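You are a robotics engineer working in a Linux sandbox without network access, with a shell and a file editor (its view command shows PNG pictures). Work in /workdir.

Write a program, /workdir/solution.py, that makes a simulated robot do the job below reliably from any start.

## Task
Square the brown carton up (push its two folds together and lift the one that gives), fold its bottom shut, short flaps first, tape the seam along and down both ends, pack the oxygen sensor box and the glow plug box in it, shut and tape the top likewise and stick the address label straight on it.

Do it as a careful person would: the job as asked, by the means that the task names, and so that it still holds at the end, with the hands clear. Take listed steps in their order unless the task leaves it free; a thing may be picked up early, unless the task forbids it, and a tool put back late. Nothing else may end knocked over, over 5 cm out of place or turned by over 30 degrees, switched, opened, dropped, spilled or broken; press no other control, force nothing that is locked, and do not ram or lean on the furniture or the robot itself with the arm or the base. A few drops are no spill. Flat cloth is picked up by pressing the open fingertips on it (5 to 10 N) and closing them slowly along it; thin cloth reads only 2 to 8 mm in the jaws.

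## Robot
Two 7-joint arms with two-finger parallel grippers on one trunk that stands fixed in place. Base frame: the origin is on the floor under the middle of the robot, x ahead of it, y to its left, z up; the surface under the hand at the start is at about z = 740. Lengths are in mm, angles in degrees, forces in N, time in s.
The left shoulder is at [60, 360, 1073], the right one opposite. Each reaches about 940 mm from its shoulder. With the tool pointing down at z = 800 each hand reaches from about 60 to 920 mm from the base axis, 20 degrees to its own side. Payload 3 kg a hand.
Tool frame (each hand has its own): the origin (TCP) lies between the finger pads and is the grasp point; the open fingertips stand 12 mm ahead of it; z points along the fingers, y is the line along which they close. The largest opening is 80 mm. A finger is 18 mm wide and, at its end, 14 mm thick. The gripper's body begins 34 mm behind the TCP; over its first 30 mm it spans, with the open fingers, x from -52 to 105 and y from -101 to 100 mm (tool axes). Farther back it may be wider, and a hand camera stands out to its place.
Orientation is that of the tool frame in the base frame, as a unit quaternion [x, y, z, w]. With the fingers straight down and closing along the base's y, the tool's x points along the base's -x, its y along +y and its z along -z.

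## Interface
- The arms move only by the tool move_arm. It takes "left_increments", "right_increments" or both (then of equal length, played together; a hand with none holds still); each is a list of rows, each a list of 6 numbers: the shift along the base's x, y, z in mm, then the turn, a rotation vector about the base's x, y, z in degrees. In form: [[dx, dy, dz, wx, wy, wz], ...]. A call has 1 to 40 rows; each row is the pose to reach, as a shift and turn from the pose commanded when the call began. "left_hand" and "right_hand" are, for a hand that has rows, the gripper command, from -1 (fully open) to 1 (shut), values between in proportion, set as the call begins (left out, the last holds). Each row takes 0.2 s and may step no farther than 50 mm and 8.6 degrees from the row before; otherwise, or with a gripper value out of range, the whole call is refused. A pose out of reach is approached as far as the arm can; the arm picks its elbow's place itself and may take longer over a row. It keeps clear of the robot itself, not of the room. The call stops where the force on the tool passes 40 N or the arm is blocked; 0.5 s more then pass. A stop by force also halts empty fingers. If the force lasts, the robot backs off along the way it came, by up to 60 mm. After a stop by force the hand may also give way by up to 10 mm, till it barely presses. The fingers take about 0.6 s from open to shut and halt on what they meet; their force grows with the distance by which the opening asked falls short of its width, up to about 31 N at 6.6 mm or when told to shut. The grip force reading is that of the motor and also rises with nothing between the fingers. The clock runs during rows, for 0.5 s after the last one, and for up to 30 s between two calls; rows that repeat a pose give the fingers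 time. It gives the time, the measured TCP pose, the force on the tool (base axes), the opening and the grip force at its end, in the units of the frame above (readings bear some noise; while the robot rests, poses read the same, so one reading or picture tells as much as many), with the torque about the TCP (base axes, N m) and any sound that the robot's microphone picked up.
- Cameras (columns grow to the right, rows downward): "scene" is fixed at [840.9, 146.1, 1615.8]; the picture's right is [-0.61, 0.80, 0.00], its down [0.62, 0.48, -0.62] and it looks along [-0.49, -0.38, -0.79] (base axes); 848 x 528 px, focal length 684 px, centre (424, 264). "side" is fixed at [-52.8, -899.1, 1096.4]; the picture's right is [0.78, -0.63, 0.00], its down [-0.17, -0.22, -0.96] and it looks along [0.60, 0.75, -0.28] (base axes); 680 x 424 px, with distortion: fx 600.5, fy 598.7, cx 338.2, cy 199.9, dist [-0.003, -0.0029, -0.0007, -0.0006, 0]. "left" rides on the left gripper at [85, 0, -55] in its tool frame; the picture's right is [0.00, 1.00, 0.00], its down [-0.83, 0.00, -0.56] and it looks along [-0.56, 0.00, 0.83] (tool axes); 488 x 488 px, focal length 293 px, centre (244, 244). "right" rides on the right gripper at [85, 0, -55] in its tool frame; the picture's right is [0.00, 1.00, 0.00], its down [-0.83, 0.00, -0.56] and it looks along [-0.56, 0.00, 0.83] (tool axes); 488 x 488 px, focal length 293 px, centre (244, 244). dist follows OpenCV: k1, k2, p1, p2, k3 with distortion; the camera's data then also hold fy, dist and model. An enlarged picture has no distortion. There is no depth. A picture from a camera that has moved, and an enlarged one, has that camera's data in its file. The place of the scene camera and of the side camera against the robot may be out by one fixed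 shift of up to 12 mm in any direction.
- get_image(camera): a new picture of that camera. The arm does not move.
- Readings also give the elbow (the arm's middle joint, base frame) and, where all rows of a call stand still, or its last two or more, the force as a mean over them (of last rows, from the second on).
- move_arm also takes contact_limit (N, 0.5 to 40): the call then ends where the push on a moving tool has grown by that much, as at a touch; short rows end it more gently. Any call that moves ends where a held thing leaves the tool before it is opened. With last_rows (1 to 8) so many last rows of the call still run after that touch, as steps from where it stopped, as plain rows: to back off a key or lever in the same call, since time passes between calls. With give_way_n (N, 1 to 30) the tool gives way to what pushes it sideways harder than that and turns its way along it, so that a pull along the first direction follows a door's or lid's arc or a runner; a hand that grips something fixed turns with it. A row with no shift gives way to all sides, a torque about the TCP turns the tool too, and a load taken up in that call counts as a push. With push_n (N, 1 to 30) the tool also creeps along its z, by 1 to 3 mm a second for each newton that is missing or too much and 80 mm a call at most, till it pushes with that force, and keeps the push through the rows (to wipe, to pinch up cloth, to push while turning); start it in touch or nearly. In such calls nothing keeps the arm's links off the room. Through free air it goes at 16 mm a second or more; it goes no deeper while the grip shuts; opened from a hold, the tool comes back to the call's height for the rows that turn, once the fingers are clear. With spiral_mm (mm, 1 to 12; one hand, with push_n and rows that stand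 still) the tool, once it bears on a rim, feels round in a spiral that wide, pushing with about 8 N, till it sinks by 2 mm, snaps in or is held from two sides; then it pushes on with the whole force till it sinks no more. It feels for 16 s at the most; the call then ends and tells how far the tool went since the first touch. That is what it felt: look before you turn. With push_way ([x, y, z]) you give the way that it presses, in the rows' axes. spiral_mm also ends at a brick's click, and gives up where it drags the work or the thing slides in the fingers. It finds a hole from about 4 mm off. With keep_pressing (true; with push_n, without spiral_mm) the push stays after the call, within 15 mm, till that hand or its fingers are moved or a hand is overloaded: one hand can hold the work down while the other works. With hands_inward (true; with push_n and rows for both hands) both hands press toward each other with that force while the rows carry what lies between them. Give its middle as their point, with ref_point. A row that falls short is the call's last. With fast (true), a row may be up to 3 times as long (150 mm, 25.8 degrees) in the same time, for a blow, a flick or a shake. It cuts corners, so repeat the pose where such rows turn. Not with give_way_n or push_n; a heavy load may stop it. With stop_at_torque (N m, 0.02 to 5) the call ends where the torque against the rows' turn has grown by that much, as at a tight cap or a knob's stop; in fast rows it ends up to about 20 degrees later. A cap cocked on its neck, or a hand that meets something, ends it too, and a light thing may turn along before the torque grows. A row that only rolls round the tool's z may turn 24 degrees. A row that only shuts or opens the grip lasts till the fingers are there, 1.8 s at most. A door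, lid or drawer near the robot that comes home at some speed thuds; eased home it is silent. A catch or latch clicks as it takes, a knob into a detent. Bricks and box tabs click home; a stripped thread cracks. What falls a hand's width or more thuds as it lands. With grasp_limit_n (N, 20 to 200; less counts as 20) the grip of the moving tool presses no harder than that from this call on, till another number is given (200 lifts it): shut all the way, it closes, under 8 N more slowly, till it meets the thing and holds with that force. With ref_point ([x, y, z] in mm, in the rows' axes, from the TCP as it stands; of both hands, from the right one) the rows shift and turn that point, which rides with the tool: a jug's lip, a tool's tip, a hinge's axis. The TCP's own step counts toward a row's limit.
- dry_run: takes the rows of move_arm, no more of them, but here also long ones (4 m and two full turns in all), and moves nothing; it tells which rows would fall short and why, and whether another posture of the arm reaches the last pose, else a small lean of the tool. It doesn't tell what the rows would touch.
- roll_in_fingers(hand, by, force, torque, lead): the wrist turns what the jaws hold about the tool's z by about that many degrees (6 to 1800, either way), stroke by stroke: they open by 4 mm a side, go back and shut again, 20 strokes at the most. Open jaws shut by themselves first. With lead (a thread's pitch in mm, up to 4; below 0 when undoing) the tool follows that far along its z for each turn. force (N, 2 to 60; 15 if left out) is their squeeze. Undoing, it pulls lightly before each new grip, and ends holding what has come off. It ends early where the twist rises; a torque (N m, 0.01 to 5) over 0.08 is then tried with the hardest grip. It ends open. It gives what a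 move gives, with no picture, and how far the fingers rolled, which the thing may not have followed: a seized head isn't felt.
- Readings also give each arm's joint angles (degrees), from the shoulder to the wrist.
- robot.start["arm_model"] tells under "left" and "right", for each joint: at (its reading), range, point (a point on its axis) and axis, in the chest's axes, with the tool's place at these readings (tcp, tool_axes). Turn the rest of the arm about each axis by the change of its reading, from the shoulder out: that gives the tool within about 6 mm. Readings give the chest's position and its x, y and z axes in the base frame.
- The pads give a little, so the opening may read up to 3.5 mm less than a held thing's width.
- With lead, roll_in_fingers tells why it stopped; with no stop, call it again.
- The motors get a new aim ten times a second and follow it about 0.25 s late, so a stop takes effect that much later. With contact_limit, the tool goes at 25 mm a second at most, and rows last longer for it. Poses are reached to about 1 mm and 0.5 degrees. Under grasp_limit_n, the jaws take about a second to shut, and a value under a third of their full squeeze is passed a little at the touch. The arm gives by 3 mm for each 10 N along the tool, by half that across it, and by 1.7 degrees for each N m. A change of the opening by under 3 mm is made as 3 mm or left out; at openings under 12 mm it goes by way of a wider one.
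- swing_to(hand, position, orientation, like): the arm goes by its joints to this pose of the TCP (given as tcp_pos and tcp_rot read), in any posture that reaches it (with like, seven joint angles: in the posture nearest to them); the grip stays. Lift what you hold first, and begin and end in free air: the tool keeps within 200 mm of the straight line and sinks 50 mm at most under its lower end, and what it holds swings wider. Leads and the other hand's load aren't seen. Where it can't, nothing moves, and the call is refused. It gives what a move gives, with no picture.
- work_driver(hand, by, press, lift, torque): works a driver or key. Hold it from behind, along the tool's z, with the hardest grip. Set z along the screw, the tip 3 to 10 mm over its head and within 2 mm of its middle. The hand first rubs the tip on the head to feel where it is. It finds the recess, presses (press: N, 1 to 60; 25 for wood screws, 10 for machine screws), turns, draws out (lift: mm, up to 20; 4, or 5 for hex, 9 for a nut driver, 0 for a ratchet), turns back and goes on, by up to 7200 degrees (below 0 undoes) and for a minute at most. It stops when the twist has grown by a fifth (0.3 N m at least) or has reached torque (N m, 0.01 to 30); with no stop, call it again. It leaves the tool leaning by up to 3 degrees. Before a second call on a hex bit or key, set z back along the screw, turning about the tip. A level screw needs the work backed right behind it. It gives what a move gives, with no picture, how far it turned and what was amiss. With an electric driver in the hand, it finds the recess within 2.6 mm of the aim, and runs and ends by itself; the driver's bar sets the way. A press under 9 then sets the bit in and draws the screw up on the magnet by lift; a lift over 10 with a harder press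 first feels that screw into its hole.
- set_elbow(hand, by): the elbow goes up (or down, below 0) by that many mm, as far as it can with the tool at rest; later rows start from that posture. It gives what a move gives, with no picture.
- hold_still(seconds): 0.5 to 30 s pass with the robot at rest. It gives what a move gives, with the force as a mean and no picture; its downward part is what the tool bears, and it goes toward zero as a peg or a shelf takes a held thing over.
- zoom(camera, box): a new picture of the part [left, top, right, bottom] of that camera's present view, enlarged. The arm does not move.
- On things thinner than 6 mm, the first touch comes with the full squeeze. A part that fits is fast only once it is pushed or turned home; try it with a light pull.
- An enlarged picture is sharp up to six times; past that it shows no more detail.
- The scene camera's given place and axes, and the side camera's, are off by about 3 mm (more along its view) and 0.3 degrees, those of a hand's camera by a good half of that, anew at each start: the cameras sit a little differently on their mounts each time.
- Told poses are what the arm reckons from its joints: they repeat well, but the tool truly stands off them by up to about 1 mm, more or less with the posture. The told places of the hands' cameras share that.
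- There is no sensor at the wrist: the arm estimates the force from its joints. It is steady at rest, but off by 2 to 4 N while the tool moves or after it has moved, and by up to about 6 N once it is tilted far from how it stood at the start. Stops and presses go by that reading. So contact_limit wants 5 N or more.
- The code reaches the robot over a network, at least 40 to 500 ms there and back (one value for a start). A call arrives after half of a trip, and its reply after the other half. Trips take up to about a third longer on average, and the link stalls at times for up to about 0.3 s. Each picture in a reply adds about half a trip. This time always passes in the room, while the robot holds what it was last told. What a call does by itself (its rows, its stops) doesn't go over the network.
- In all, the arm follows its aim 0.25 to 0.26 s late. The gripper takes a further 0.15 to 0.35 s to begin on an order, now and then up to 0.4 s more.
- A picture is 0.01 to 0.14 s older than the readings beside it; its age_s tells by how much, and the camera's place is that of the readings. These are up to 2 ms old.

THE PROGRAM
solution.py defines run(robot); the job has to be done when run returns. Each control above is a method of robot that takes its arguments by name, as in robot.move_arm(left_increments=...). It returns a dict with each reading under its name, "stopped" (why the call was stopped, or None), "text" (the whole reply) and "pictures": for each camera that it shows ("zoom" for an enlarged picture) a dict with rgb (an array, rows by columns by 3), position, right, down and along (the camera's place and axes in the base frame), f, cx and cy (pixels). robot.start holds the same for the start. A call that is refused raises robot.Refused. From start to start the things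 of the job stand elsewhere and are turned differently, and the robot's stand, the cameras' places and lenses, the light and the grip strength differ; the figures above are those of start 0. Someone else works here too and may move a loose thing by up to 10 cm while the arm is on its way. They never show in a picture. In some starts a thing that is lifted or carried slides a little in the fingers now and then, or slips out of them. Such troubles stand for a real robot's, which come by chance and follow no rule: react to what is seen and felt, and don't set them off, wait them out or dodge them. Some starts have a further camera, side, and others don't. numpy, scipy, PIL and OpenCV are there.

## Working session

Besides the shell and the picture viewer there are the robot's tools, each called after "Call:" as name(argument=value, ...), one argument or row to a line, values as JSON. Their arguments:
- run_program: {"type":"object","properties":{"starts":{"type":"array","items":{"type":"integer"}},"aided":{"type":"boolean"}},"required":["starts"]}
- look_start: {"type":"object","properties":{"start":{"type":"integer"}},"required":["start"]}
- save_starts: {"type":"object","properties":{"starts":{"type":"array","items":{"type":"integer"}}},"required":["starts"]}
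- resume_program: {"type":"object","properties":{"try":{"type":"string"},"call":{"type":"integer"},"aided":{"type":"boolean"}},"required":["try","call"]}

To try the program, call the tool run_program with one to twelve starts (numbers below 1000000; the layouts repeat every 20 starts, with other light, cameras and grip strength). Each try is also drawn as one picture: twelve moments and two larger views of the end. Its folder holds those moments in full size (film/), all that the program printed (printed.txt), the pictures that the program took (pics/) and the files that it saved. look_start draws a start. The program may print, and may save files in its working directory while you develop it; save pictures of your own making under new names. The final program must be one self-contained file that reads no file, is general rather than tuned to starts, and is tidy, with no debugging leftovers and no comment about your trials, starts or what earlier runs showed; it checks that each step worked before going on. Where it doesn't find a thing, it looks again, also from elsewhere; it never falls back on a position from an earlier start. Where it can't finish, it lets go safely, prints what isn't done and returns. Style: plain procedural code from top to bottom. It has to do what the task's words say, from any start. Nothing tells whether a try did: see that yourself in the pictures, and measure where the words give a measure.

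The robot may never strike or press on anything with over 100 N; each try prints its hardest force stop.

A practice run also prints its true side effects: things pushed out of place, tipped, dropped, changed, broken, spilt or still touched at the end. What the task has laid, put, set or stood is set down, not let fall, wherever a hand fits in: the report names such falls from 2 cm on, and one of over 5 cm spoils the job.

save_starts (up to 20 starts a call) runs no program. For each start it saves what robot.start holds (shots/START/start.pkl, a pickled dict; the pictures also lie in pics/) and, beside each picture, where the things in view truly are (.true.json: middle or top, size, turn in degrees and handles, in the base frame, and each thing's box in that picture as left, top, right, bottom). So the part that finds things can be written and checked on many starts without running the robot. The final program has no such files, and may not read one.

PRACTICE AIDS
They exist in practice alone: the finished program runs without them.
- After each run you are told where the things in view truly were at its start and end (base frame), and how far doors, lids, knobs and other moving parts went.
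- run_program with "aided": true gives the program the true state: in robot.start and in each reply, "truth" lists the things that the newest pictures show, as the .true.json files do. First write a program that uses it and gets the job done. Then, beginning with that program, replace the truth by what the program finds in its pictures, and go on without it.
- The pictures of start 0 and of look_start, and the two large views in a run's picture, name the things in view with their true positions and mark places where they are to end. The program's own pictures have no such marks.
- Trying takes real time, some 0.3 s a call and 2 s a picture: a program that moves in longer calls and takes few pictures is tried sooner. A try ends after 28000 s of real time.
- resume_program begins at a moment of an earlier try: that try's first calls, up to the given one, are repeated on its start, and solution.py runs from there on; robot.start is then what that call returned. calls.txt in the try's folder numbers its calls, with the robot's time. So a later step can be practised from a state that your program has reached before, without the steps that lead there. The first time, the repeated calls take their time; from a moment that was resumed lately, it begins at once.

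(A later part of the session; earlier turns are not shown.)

View /workdir/out/scenes0.png

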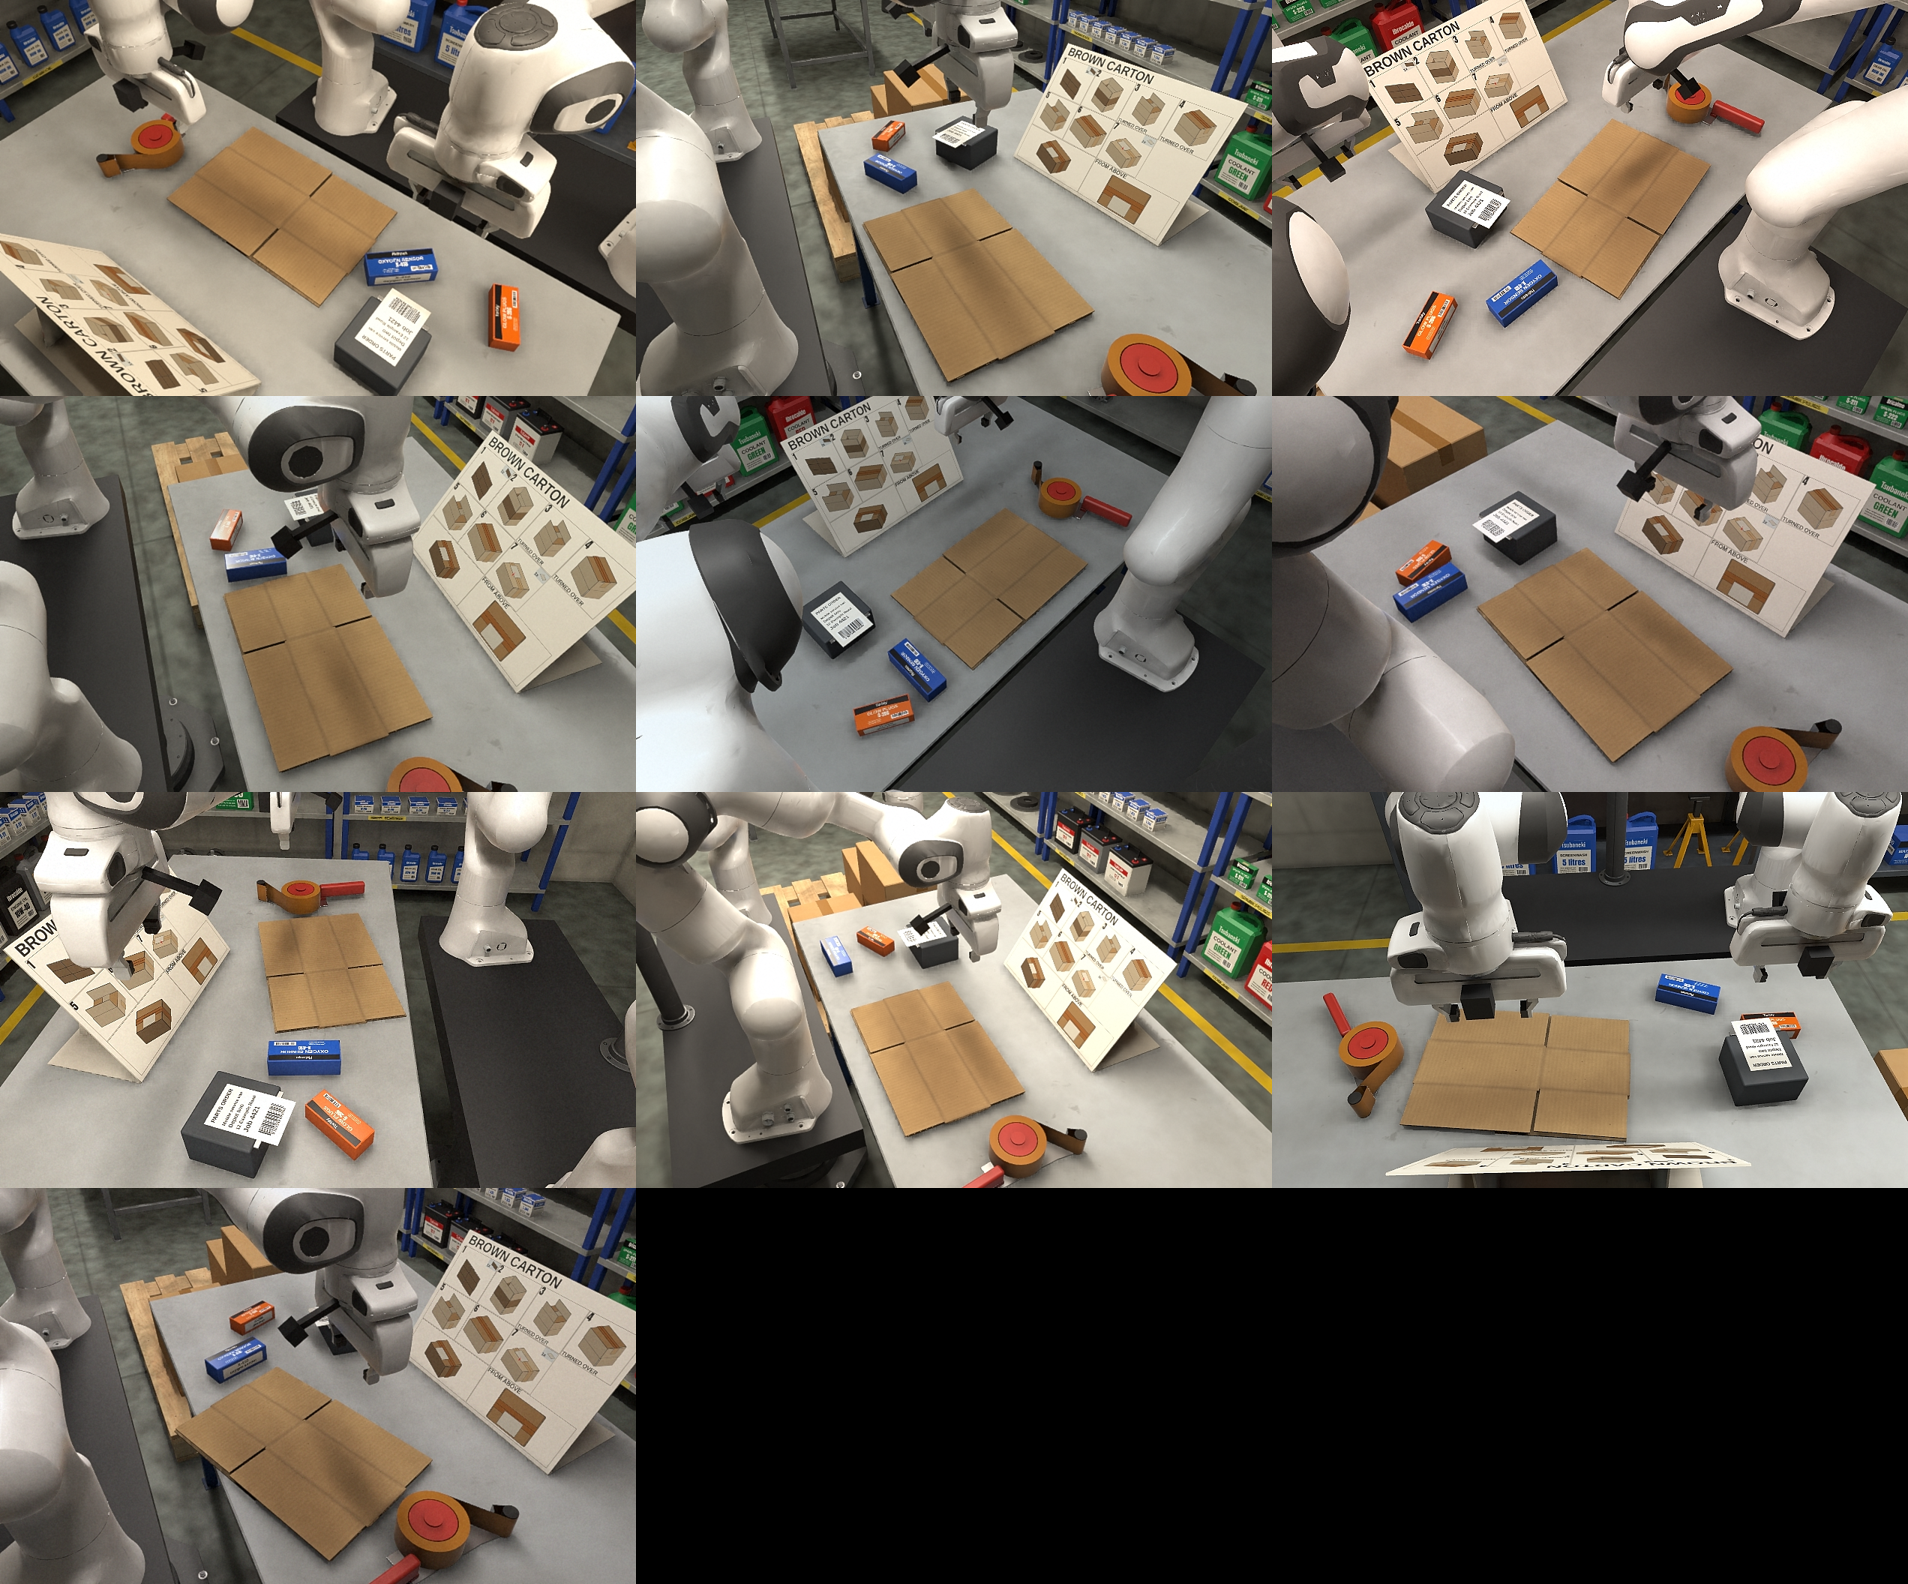

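View /workdir/out/scenes1.png

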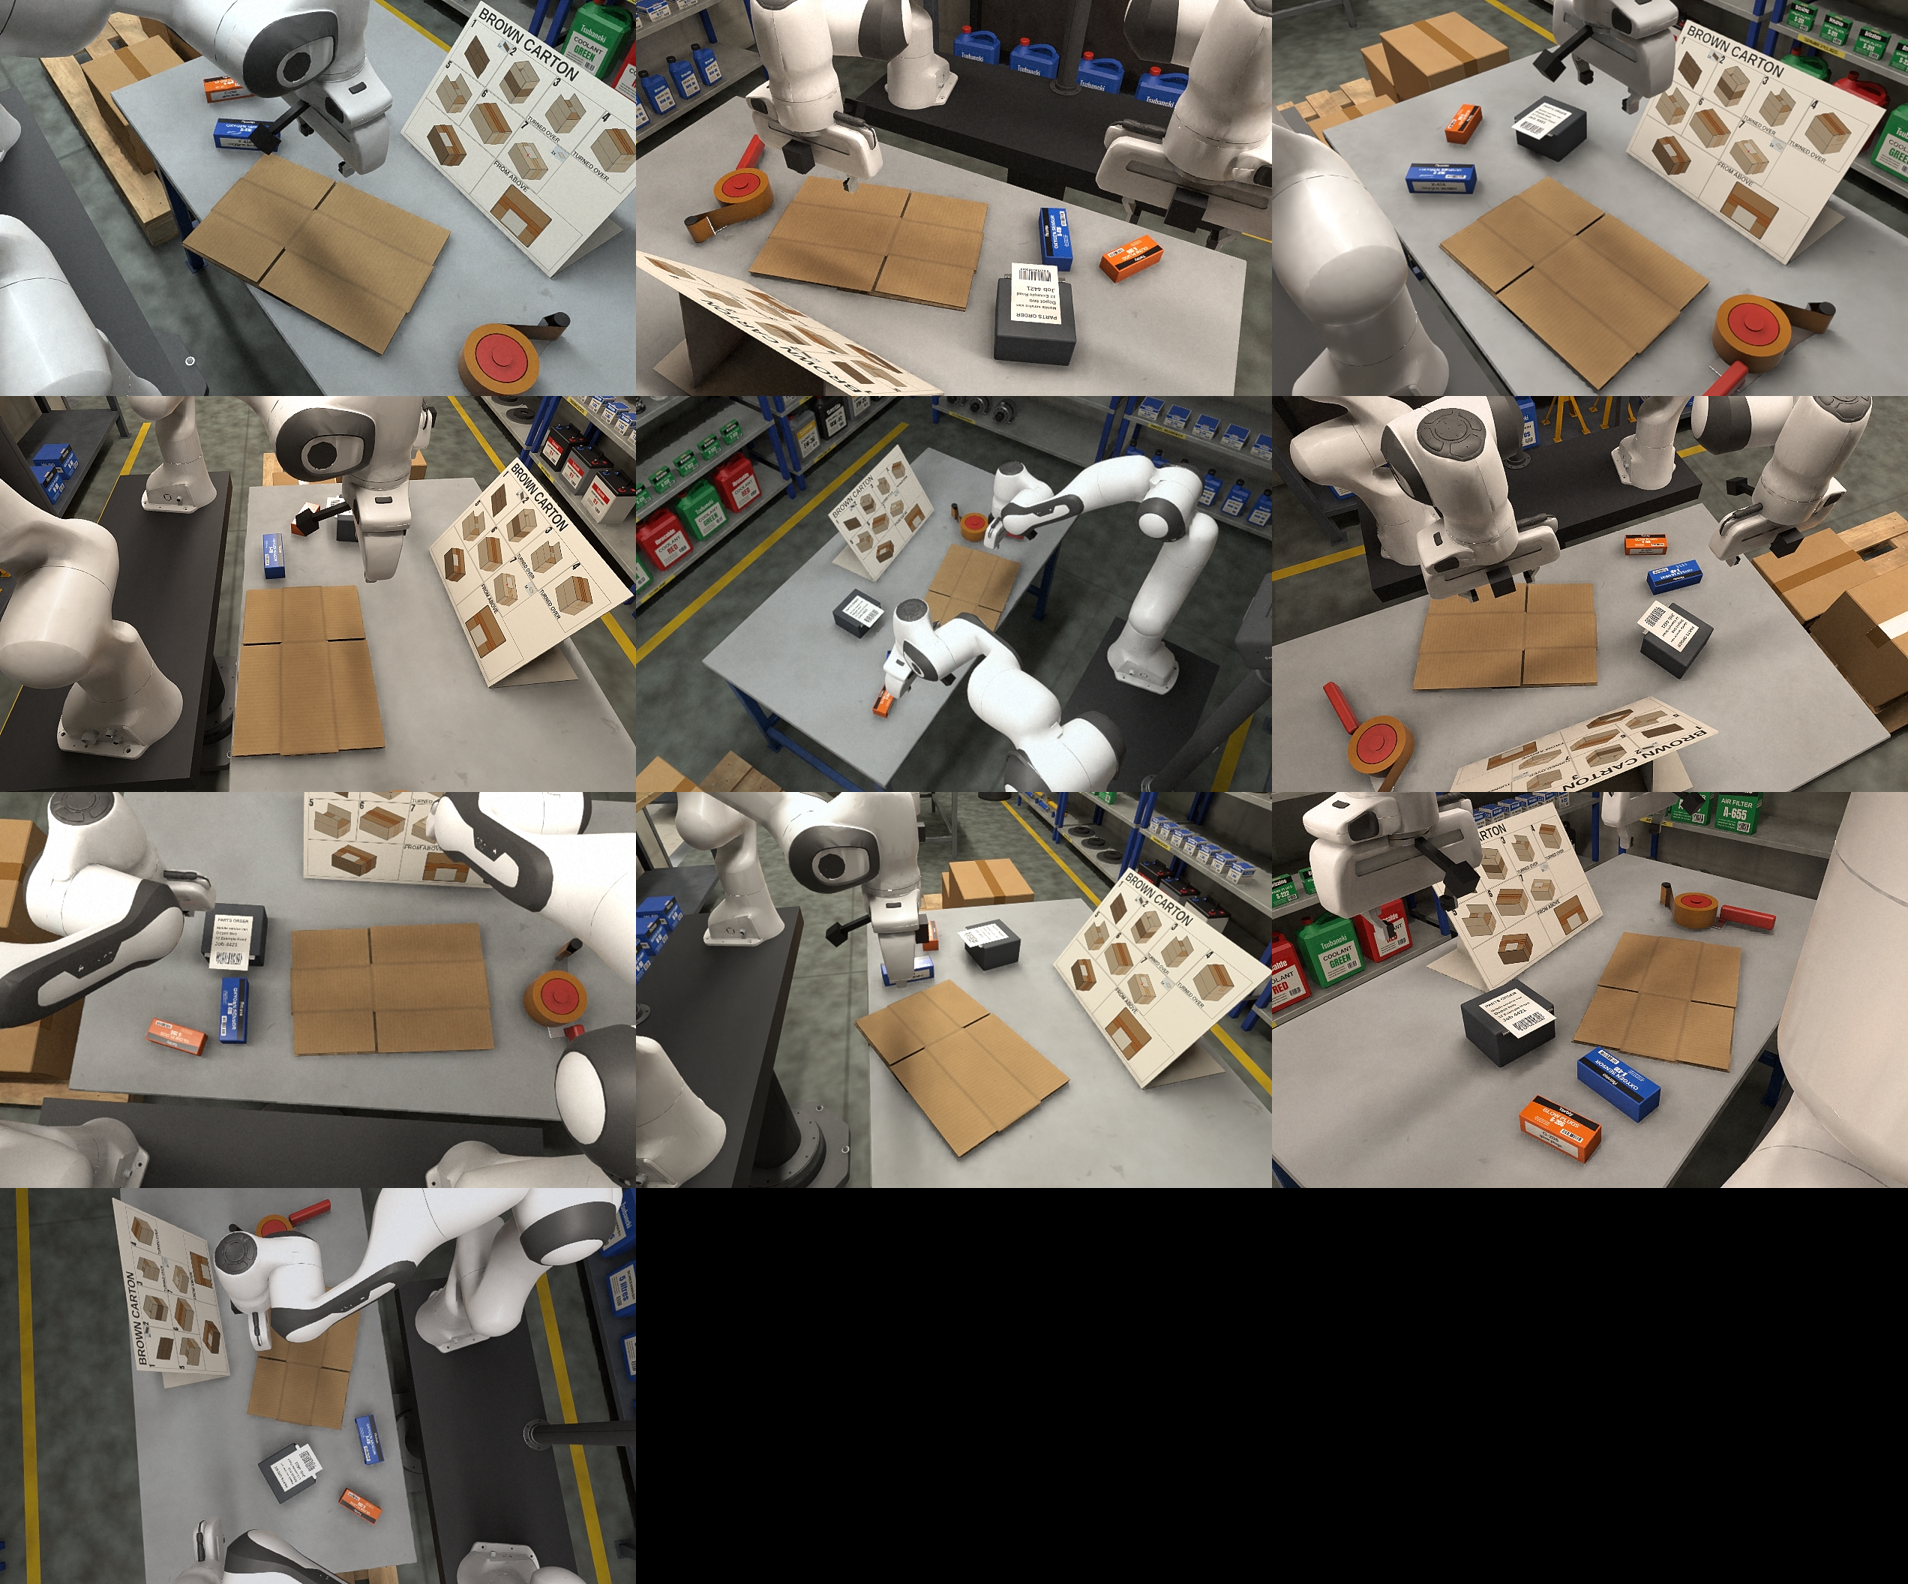

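```bash
cd /workdir; cat > solution.py <<'E'
import numpy as np
from PIL import Image
from scipy.spatial.transform import Rotation as Rot
def run(robot):
    print({k:v for k,v in robot.start.items() if k not in('pictures','text','arm_model','truth')})
    def save(r,cam,name):
        Image.fromarray(r['pictures'][cam]['rgb']).save(name+'.png')
    r=robot.zoom(camera='side',box=[370,60,670,300]); save(r,'zoom','leaflet')
    print(r['text'], r['pictures']['zoom']['rgb'].shape, list(r))
    r=robot.zoom(camera='side',box=[470,290,680,424]); save(r,'zoom','gun_side')
    r=robot.zoom(camera='scene',box=[110,130,270,250]); save(r,'zoom','gun_scene')
    r=robot.zoom(camera='side',box=[190,150,330,250]); save(r,'zoom','feeder_side')
    r=robot.zoom(camera='side',box=[140,240,420,420]); save(r,'zoom','carton_side')
    # right hand above the gun
    rows=[[-(504-300)*k/10,-(640-424)*k/10,-60*k/10,0,0,0] for k in range(1,11)]
    r=robot.move_arm(right_increments=rows)
    print(r['text'], list(r['pictures']))
    r=robot.get_image(camera='right'); save(r,'right','gun_top')
    r=robot.zoom(camera='right',box=[100,50,400,400]); save(r,'zoom','gun_top_zoom')
    r=robot.dry_run(right_increments=[[0,0,-100,0,0,0],[900,0,0,0,0,0]])
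    print(r)
E
```

```text
(no output)
```

Call:
run_program(
  starts=[0],
  aided=true,
)

```text
start 0: the program ran to its end; ended at 5 s after 9 calls; force stops 0; side effects: none; picture: runs/002_start0/film.png
truly, at the start (base frame, mm): brown carton middle [370.0, -215.0, 742.0], turned -90.0 degrees; oxygen sensor box middle [353.0, -21.0, 760.0], turned 133.0 degrees; brown carton inside top [325.0, -215.0, 828.0], turned -90.0 degrees; glow plug box middle [326.0, 179.0, 757.0], turned -155.0 degrees; address label middle [485.0, 40.0, 815.0], turned -90.0 degrees; brown carton back top flap middle [464.0, -385.0, 752.0], turned to 0.0 degrees (shut 90.0, open 0.0); brown carton right top flap middle [460.0, -420.0, 745.0], turned to -0.0 degrees (shut 90.0, open 0.0); label feeder middle [511.0, 40.0, 777.0], turned -90.0 degrees; brown carton back wall middle [370.0, -385.0, 752.0], turned to 178.0 degrees (shut 90.0, open 0.0); brown carton right wall middle [370.0, -420.0, 745.0], turned to 2.0 degrees (shut 90.0, open 0.0); red tape gun middle [384.0, -636.0, 769.0], turned 10.0 degrees; leaflet middle [769.0, -300.0, 873.0], turned -90.0 degrees; brown carton front top flap middle [464.0, -215.0, 742.0], turned to 0.0 degrees (shut 90.0, open 0.0); brown carton back bottom flap middle [276.0, -385.0, 752.0], turned to 0.0 degrees (shut 90.0, open 0.0); brown carton right bottom flap middle [280.0, -420.0, 745.0], turned to -0.0 degrees (shut 90.0, open 0.0); brown carton left top flap middle [460.0, -180.0, 749.0], turned to 0.0 degrees (shut 90.0, open 0.0)
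truly, at the end (base frame, mm): brown carton middle [370.0, -215.0, 742.0], turned -90.0 degrees; oxygen sensor box middle [353.0, -21.0, 760.0], turned 133.0 degrees; brown carton inside top [325.0, -215.0, 828.0], turned -90.0 degrees; glow plug box middle [326.0, 179.0, 757.0], turned -155.0 degrees; address label middle [485.0, 40.0, 815.0], turned -90.0 degrees; red tape gun middle [384.0, -636.0, 769.0], turned 10.0 degrees; label feeder middle [511.0, 40.0, 777.0], turned -90.0 degrees; brown carton right bottom flap middle [280.0, -420.0, 745.0], turned to -0.0 degrees (shut 90.0, open 0.0); brown carton right wall middle [370.0, -420.0, 745.0], turned to 2.0 degrees (shut 90.0, open 0.0); brown carton back bottom flap middle [276.0, -385.0, 752.0], turned to 0.0 degrees (shut 90.0, open 0.0); brown carton back wall middle [370.0, -385.0, 752.0], turned to 178.0 degrees (shut 90.0, open 0.0); brown carton right top flap middle [460.0, -420.0, 745.0], turned to -0.0 degrees (shut 90.0, open 0.0); brown carton back top flap middle [464.0, -385.0, 752.0], turned to 0.0 degrees (shut 90.0, open 0.0); brown carton left wall middle [370.0, -180.0, 749.0], turned to 2.0 degrees (shut 90.0, open 0.0); brown carton left top flap middle [460.0, -180.0, 749.0], turned to 0.0 degrees (shut 90.0, open 0.0); brown carton left bottom flap middle [280.0, -180.0, 749.0], turned to 0.0 degrees (shut 90.0, open 0.0)
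truly, parts that move: brown carton back top flap turns from 90 (shut) to 0 (open) degrees: 0 at the start, 0 to 0 on the way, 0 at the end; brown carton right top flap turns from 90 (shut) to 0 (open) degrees: -0 at the start, -0 to -0 on the way, -0 at the end; brown carton back wall turns from 90 (shut) to 0 (open) degrees: 178 at the start, 178 to 178 on the way, 178 at the end; brown carton right wall turns from 90 (shut) to 0 (open) degrees: 2 at the start, 2 to 2 on the way, 2 at the end; brown carton front top flap turns from 90 (shut) to 0 (open) degrees: 0 at the start, 0 to 0 on the way, 0 at the end; brown carton back bottom flap turns from 90 (shut) to 0 (open) degrees: 0 at the start, 0 to 0 on the way, 0 at the end; brown carton right bottom flap turns from 90 (shut) to 0 (open) degrees: -0 at the start, -0 to -0 on the way, -0 at the end; brown carton left top flap turns from 90 (shut) to 0 (open) degrees: 0 at the start, 0 to 0 on the way, 0 at the end
 'size': [110.0, 45.0, 35.0], 'yaw': -155.0, 'tilt': 0, 'foot_top_z': [740.0, 775.0]}, {'name': 'address label', 'centre': [485.0, 40.0, 815.0], 'size': [76.0, 114.0, 0.0], 'yaw': -90.0, 'tilt': 0, 'foot_top_z': [814.0, 816.0]}, {'name': 'red tape gun', 'centre': [384.0, -636.0, 769.0], 'size': [307.0, 125.0, 58.0], 'yaw': 10.0, 'tilt': 0, 'foot_top_z': [740.0, 798.0], 'handles': [[295.0, -669.0, 769.0]]}, {'name': 'label feeder', 'centre': [511.0, 40.0, 777.0], 'size': [120.0, 118.0, 75.0], 'yaw': -90.0, 'tilt': 0, 'foot_top_z': [740.0, 815.0]}, {'name': 'brown carton right bottom flap', 'centre': [280.0, -420.0, 745.0], 'handles': [[245.0, -393.0, 744.0]], 'moves': 'turns', 'axis': [0.0, 1.0, -0.03], 'pivot': [323.0, -420.0, 745.0], 'now': -0.0, 'shut_open': [90.0, 0.0]}, {'name': 'brown carton right wall',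 'centre': [370.0, -420.0, 745.0], 'moves': 'turns', 'axis': [-1.0, 0.0, 0.0], 'pivot': [370.0, -335.0, 743.0], 'now': 2.0, 'shut_open': [90.0, 0.0]}, {'name': 'brown carton back bottom flap', 'centre': [276.0, -385.0, 752.0], 'handles': [[242.0, -424.0, 752.0]], 'moves': 'turns', 'axis': [0.0, -1.0, 0.0], 'pivot': [319.0, -385.0, 752.0], 'now': 0.0, 'shut_open': [90.0, 0.0]}, {'name': 'brown carton back wall', 'centre': [370.0, -385.0, 752.0], 'moves': 'turns', 'axis': [-1.0, 0.0, 0.0], 'pivot': [370.0, -505.0, 750.0], 'now': 178.0, 'shut_open': [90.0, 0.0]}, {'name': 'brown carton right top flap', 'centre': [460.0, -420.0, 745.0], 'handles': [[495.0, -420.0, 745.0]], 'moves': 'turns', 'axis': [0.0, -1.0, 0.03], 'pivot': [417.0, -420.0, 745.0], 'now': -0.0, 'shut_open': [90.0, 0.0]}, {'name': 'brown carton back top flap', 'centre': [464.0, -385.0, 752.0], 'handles': [[499.0, -385.0, 752.0]], 'moves': 'turns', 'axis': [0.0, 1.0, 0.0], 'pivot': [421.0, -385.0, 752.0], 'now': 0.0, 'shut_open': [90.0, 0.0]}, {'name': 'brown carton left wall', 'centre': [370.0, -180.0, 749.0], 'moves': 'turns', 'axis': [-1.0, 0.0, 0.0], 'pivot': [370.0, -265.0, 750.0], 'now': 2.0, 'shut_open': [90.0, 0.0]}, {'name': 'brown carton left top flap', 'centre': [460.0, -180.0, 749.0], 'handles': [[495.0, -180.0, 749.0]], 'moves': 'turns', 'axis': [0.0, 1.0, -0.03], 'pivot': [417.0, -180.0, 749.0], 'now': 0.0, 'shut_open': [90.0, 0.0]}, {'name': 'brown carton left bottom flap', 'centre': [280.0, -180.0, 749.0], 'handles': [[245.0, -207.0, 750.0]], 'moves': 'turns', 'axis': [0.0, -1.0, 0.03], 'pivot': [323.0, -180.0, 749.0], 'now': 0.0, 'shut_open': [90.0, 0.0]}], 'pictures': {}}
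```

```bash
cd /workdir; ls -R runs/002_start0; cat runs/002_start0/calls.txt; cut -c1-600 runs/002_start0/printed.txt | head -60
```

```text
runs/002_start0:
calls.txt
carton_side.png
feeder_side.png
film
film.png
gun_scene.png
gun_side.png
gun_top.png
gun_top_zoom.png
leaflet.png
pics
printed.txt
solution.py

runs/002_start0/film:
00_0s.png
01_0s.png
02_0s.png
03_0s.png
04_0s.png
05_0s.png
06_5s.png
07_5s.png
08_5s.png
09_5s.png
10_5s.png
11_5s.png

runs/002_start0/pics:
000_left.json
000_left.png
000_right.json
000_right.png
000_scene.json
000_scene.png
000_side.json
000_side.png
001_zoom.json
001_zoom.png
002_zoom.json
002_zoom.png
003_zoom.json
003_zoom.png
004_zoom.json
004_zoom.png
005_zoom.json
005_zoom.png
007_right.json
007_right.png
008_zoom.json
008_zoom.png
1 0.1 s zoom
2 0.3 s zoom
3 0.6 s zoom
4 1.0 s zoom
5 1.2 s zoom
6 4.0 s move_arm
7 4.1 s get_image
8 4.3 s zoom
9 4.6 s dry_run
{'stopped': None, 't': 0.0, 'left_tcp_pos': [408.1, 49.2, 1057.4], 'left_tcp_rot': [-0.002, 1.0, -0.001, 0.0], 'left_force': [0.0, 0.0, 0.0], 'left_wrist_torque': [0.0, 0.0, 0.0], 'left_opening': 79.9, 'left_gripper_force': 0.0, 'left_joint angles': [35.1, -13.0, 6.4, 135.1, 1.7, 57.8, 40.5], 'left_elbow': [62.1, 347.0, 1399.0], 'right_tcp_pos': [504.2, -424.5, 1038.4], 'right_tcp_rot': [-0.001, 1.0, 0.0, 0.0], 'right_force': [0.0, 0.0, 0.0], 'right_wrist_torque': [0.0, 0.0, 0.0], 'right_opening': 79.9, 'right_gripper_force': 0.1, 'right_joint angles': [-9.2, -14.7, 0.9, 140.0, 0.3, 54.8, -8.5
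1.76 times; it has an f, cx and cy of its own (423, 680, 3) ['stopped', 'text', '1.76 times; it has an f, cx and cy of its own', 'truth', 'pictures']
t: 4.0
left_tcp_pos: [408.2, 49.2, 1057.5]
left_tcp_rot: [-0.002, 1.0, -0.001, 0.0]
left_force: [1.2, 0.1, -0.2]
left_wrist_torque: [-0.08, 0.07, 0.03]
left_opening: 79.9
left_gripper_force: 0.0
left_joint angles: [35.1, -13.0, 6.4, 135.1, 1.7, 57.7, 40.6]
left_elbow: [62.1, 347.0, 1399.0]
right_tcp_pos: [300.0, -640.2, 978.3]
right_tcp_rot: [-0.001, 1.0, 0.001, 0.001]
right_force: [0.4, 0.4, 0.1]
right_wrist_torque: [-0.04, 0.16, 0.03]
right_opening: 79.9
right_gripper_force: 0.0
right_joint angles: [-27.4, -25.3, -23.3, 157.7, -13.3, 46.6, -39.6]
right_elbow: [-14.0, -358.0, 1391.0]
right joints allow a turn about the tool's z of: [210.0, -200.0]
chest position: [-0.0, 0.2, 1072.9]
chest axes: [[1.0, -0.0001, -0.0001], [0.0001, 1.0, -0.0001], [0.0001, 0.0001, 1.0]] []
{'stopped': None, 'text': 'right hand would fall short: row 2 (row 2: the arm is stretched; short by 388.0 mm and 0.0 degrees; no clear posture reaches the last pose from here)', 'right hand would fall short': 'row 2 (row 2: the arm is stretched; short by 388.0 mm and 0.0 degrees; no clear posture reaches the last pose from here)', 'truth': [{'name': 'brown carton', 'centre': [370.0, -215.0, 742.0], 'size': [240.0, 101.0, 4.0], 'yaw': -90.0, 'tilt': 0, 'foot_top_z': [740.0, 743.0]}, {'name': 'oxygen sensor box', 'centre': [353.0, -21.0, 760.0], 'size': [130.0, 50.0, 40.0], 'yaw': 133.0, 'tilt'
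```

View /workdir/runs/002_start0/leaflet.png

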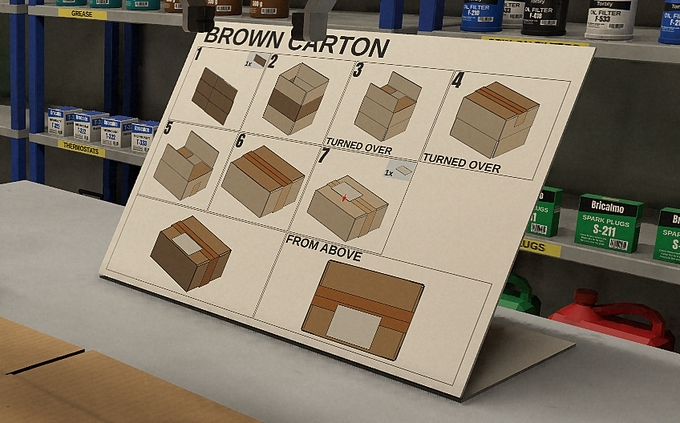

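View /workdir/runs/002_start0/gun_top_zoom.png

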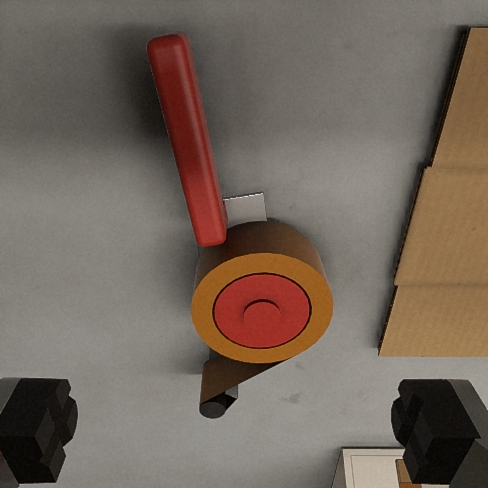

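View /workdir/runs/002_start0/gun_scene.png

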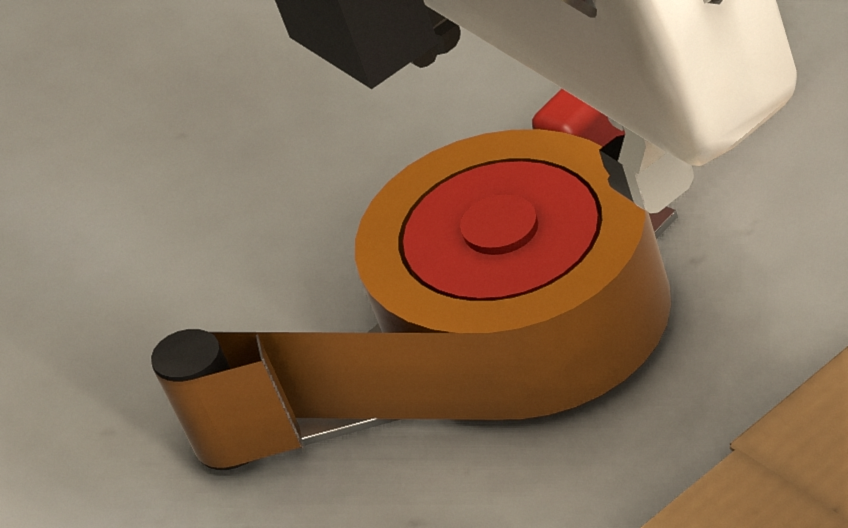

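View /workdir/runs/002_start0/carton_side.png

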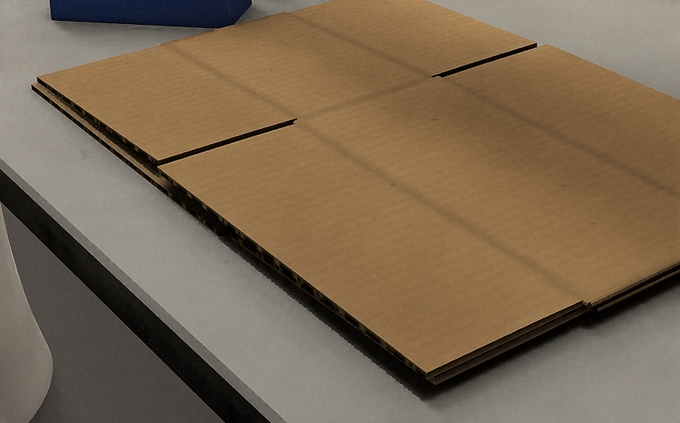

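View /workdir/runs/002_start0/feeder_side.png

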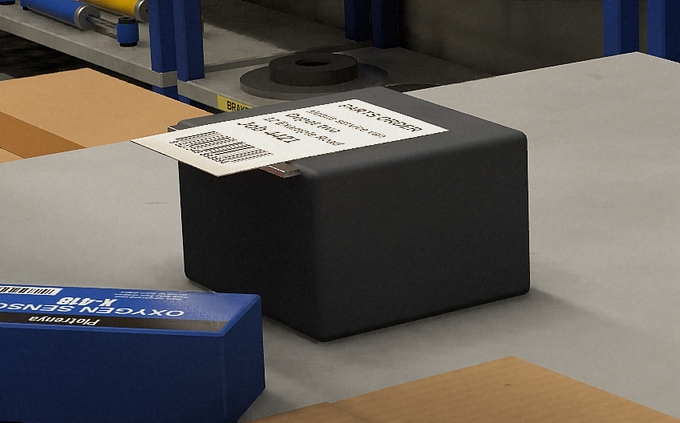

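```bash
cd /workdir; cat > solution.py <<'E'
import numpy as np, json
from PIL import Image
from scipy.spatial.transform import Rotation as Rot
def run(robot):
    def save(r,cam,name):
        Image.fromarray(r['pictures'][cam]['rgb']).save(name+'.png')
    r=robot.zoom(camera='scene',box=[520,80,700,200]); save(r,'zoom','l1')
    r=robot.zoom(camera='scene',box=[660,110,848,230]); save(r,'zoom','l2')
    r=robot.zoom(camera='scene',box=[500,140,720,320]); save(r,'zoom','l3')
    r=robot.zoom(camera='scene',box=[610,160,740,310]); save(r,'zoom','l4')
E
```

```text
(no output)
```

Call:
run_program(
  starts=[1],
)

```text
start 1: the program ran to its end; ended at 2 s after 4 calls; force stops 0; side effects: none; picture: runs/003_start1/film.png
truly, at the start (base frame, mm): brown carton middle [440.0, -226.0, 742.0], turned -86.0 degrees; oxygen sensor box middle [401.0, 19.0, 760.0], turned 117.0 degrees; brown carton inside top [395.0, -229.0, 828.0], turned -86.0 degrees; glow plug box middle [454.0, 201.0, 757.0], turned 45.0 degrees; address label middle [590.0, 38.0, 815.0], turned -65.0 degrees; label feeder middle [613.0, 49.0, 777.0], turned -65.0 degrees; brown carton left wall middle [437.0, -191.0, 749.0], turned to 2.0 degrees (shut 90.0, open 0.0); brown carton left top flap middle [527.0, -185.0, 749.0], turned to 0.0 degrees (shut 90.0, open 0.0); brown carton front top flap middle [533.0, -220.0, 742.0], turned to 0.0 degrees (shut 90.0, open 0.0); brown carton back wall middle [450.0, -396.0, 752.0], turned to 178.0 degrees (shut 90.0, open 0.0); brown carton left bottom flap middle [348.0, -197.0, 749.0], turned to 0.0 degrees (shut 90.0, open 0.0); brown carton back top flap middle [544.0, -390.0, 752.0], turned to 0.0 degrees (shut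 90.0, open 0.0); brown carton front bottom flap middle [346.0, -232.0, 742.0], turned to 0.0 degrees (shut 90.0, open 0.0); brown carton back bottom flap middle [357.0, -402.0, 752.0], turned to 0.0 degrees (shut 90.0, open 0.0); brown carton right wall middle [452.0, -431.0, 745.0], turned to 2.0 degrees (shut 90.0, open 0.0); brown carton right top flap middle [542.0, -425.0, 745.0], turned to -0.0 degrees (shut 90.0, open 0.0)
truly, at the end (base frame, mm): brown carton middle [440.0, -226.0, 742.0], turned -86.0 degrees; oxygen sensor box middle [401.0, 19.0, 760.0], turned 117.0 degrees; brown carton inside top [395.0, -229.0, 828.0], turned -86.0 degrees; glow plug box middle [454.0, 201.0, 757.0], turned 45.0 degrees; address label middle [590.0, 38.0, 815.0], turned -65.0 degrees; label feeder middle [613.0, 49.0, 777.0], turned -65.0 degrees; brown carton left wall middle [437.0, -191.0, 749.0], turned to 2.0 degrees (shut 90.0, open 0.0); brown carton left top flap middle [527.0, -185.0, 749.0], turned to 0.0 degrees (shut 90.0, open 0.0); brown carton front top flap middle [533.0, -220.0, 742.0], turned to 0.0 degrees (shut 90.0, open 0.0); brown carton back wall middle [450.0, -396.0, 752.0], turned to 178.0 degrees (shut 90.0, open 0.0); brown carton left bottom flap middle [348.0, -197.0, 749.0], turned to 0.0 degrees (shut 90.0, open 0.0); brown carton back top flap middle [544.0, -390.0, 752.0], turned to 0.0 degrees (shut 90.0, open 0.0); brown carton front bottom flap middle [346.0, -232.0, 742.0], turned to 0.0 degrees (shut 90.0, open 0.0); brown carton back bottom flap middle [357.0, -402.0, 752.0], turned to 0.0 degrees (shut 90.0, open 0.0); brown carton right wall middle [452.0, -431.0, 745.0], turned to 2.0 degrees (shut 90.0, open 0.0); brown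 carton right top flap middle [542.0, -425.0, 745.0], turned to -0.0 degrees (shut 90.0, open 0.0)
truly, parts that move: brown carton left wall turns from 90 (shut) to 0 (open) degrees: 2 at the start, 2 to 2 on the way, 2 at the end; brown carton left top flap turns from 90 (shut) to 0 (open) degrees: 0 at the start, 0 to 0 on the way, 0 at the end; brown carton front top flap turns from 90 (shut) to 0 (open) degrees: 0 at the start, 0 to 0 on the way, 0 at the end; brown carton back wall turns from 90 (shut) to 0 (open) degrees: 178 at the start, 178 to 178 on the way, 178 at the end; brown carton left bottom flap turns from 90 (shut) to 0 (open) degrees: 0 at the start, 0 to 0 on the way, 0 at the end; brown carton back top flap turns from 90 (shut) to 0 (open) degrees: 0 at the start, 0 to 0 on the way, 0 at the end; brown carton front bottom flap turns from 90 (shut) to 0 (open) degrees: 0 at the start, 0 to 0 on the way, 0 at the end; brown carton back bottom flap turns from 90 (shut) to 0 (open) degrees: 0 at the start, 0 to 0 on the way, 0 at the end
```

```bash
cd /workdir; cat > tools/tile.py <<'E'
import sys
from PIL import Image, ImageDraw
out=sys.argv[1]; cols=int(sys.argv[2]); w=int(sys.argv[3]); fs=sys.argv[4:]
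ims=[Image.open(f).convert('RGB') for f in fs]
ims=[im.resize((w,int(im.height*w/im.width)),Image.LANCZOS) for im in ims]
rows=[ims[i:i+cols] for i in range(0,len(ims),cols)]
H=sum(max(i.height for i in r) for r in rows)
W=Image.new('RGB',(w*cols,H)); y=0; k=0
for r in rows:
    for j,im in enumerate(r):
        W.paste(im,(j*w,y)); ImageDraw.Draw(W).text((j*w+3,y+3),fs[k].split('/')[-1][:-4],fill=(0,255,0)); k+=1
    y+=max(i.height for i in r)
W.save(out)
E
python3 tools/tile.py out/t.png 2 700 runs/003_start1/l[1-4].png
```

```text
(no output)
```

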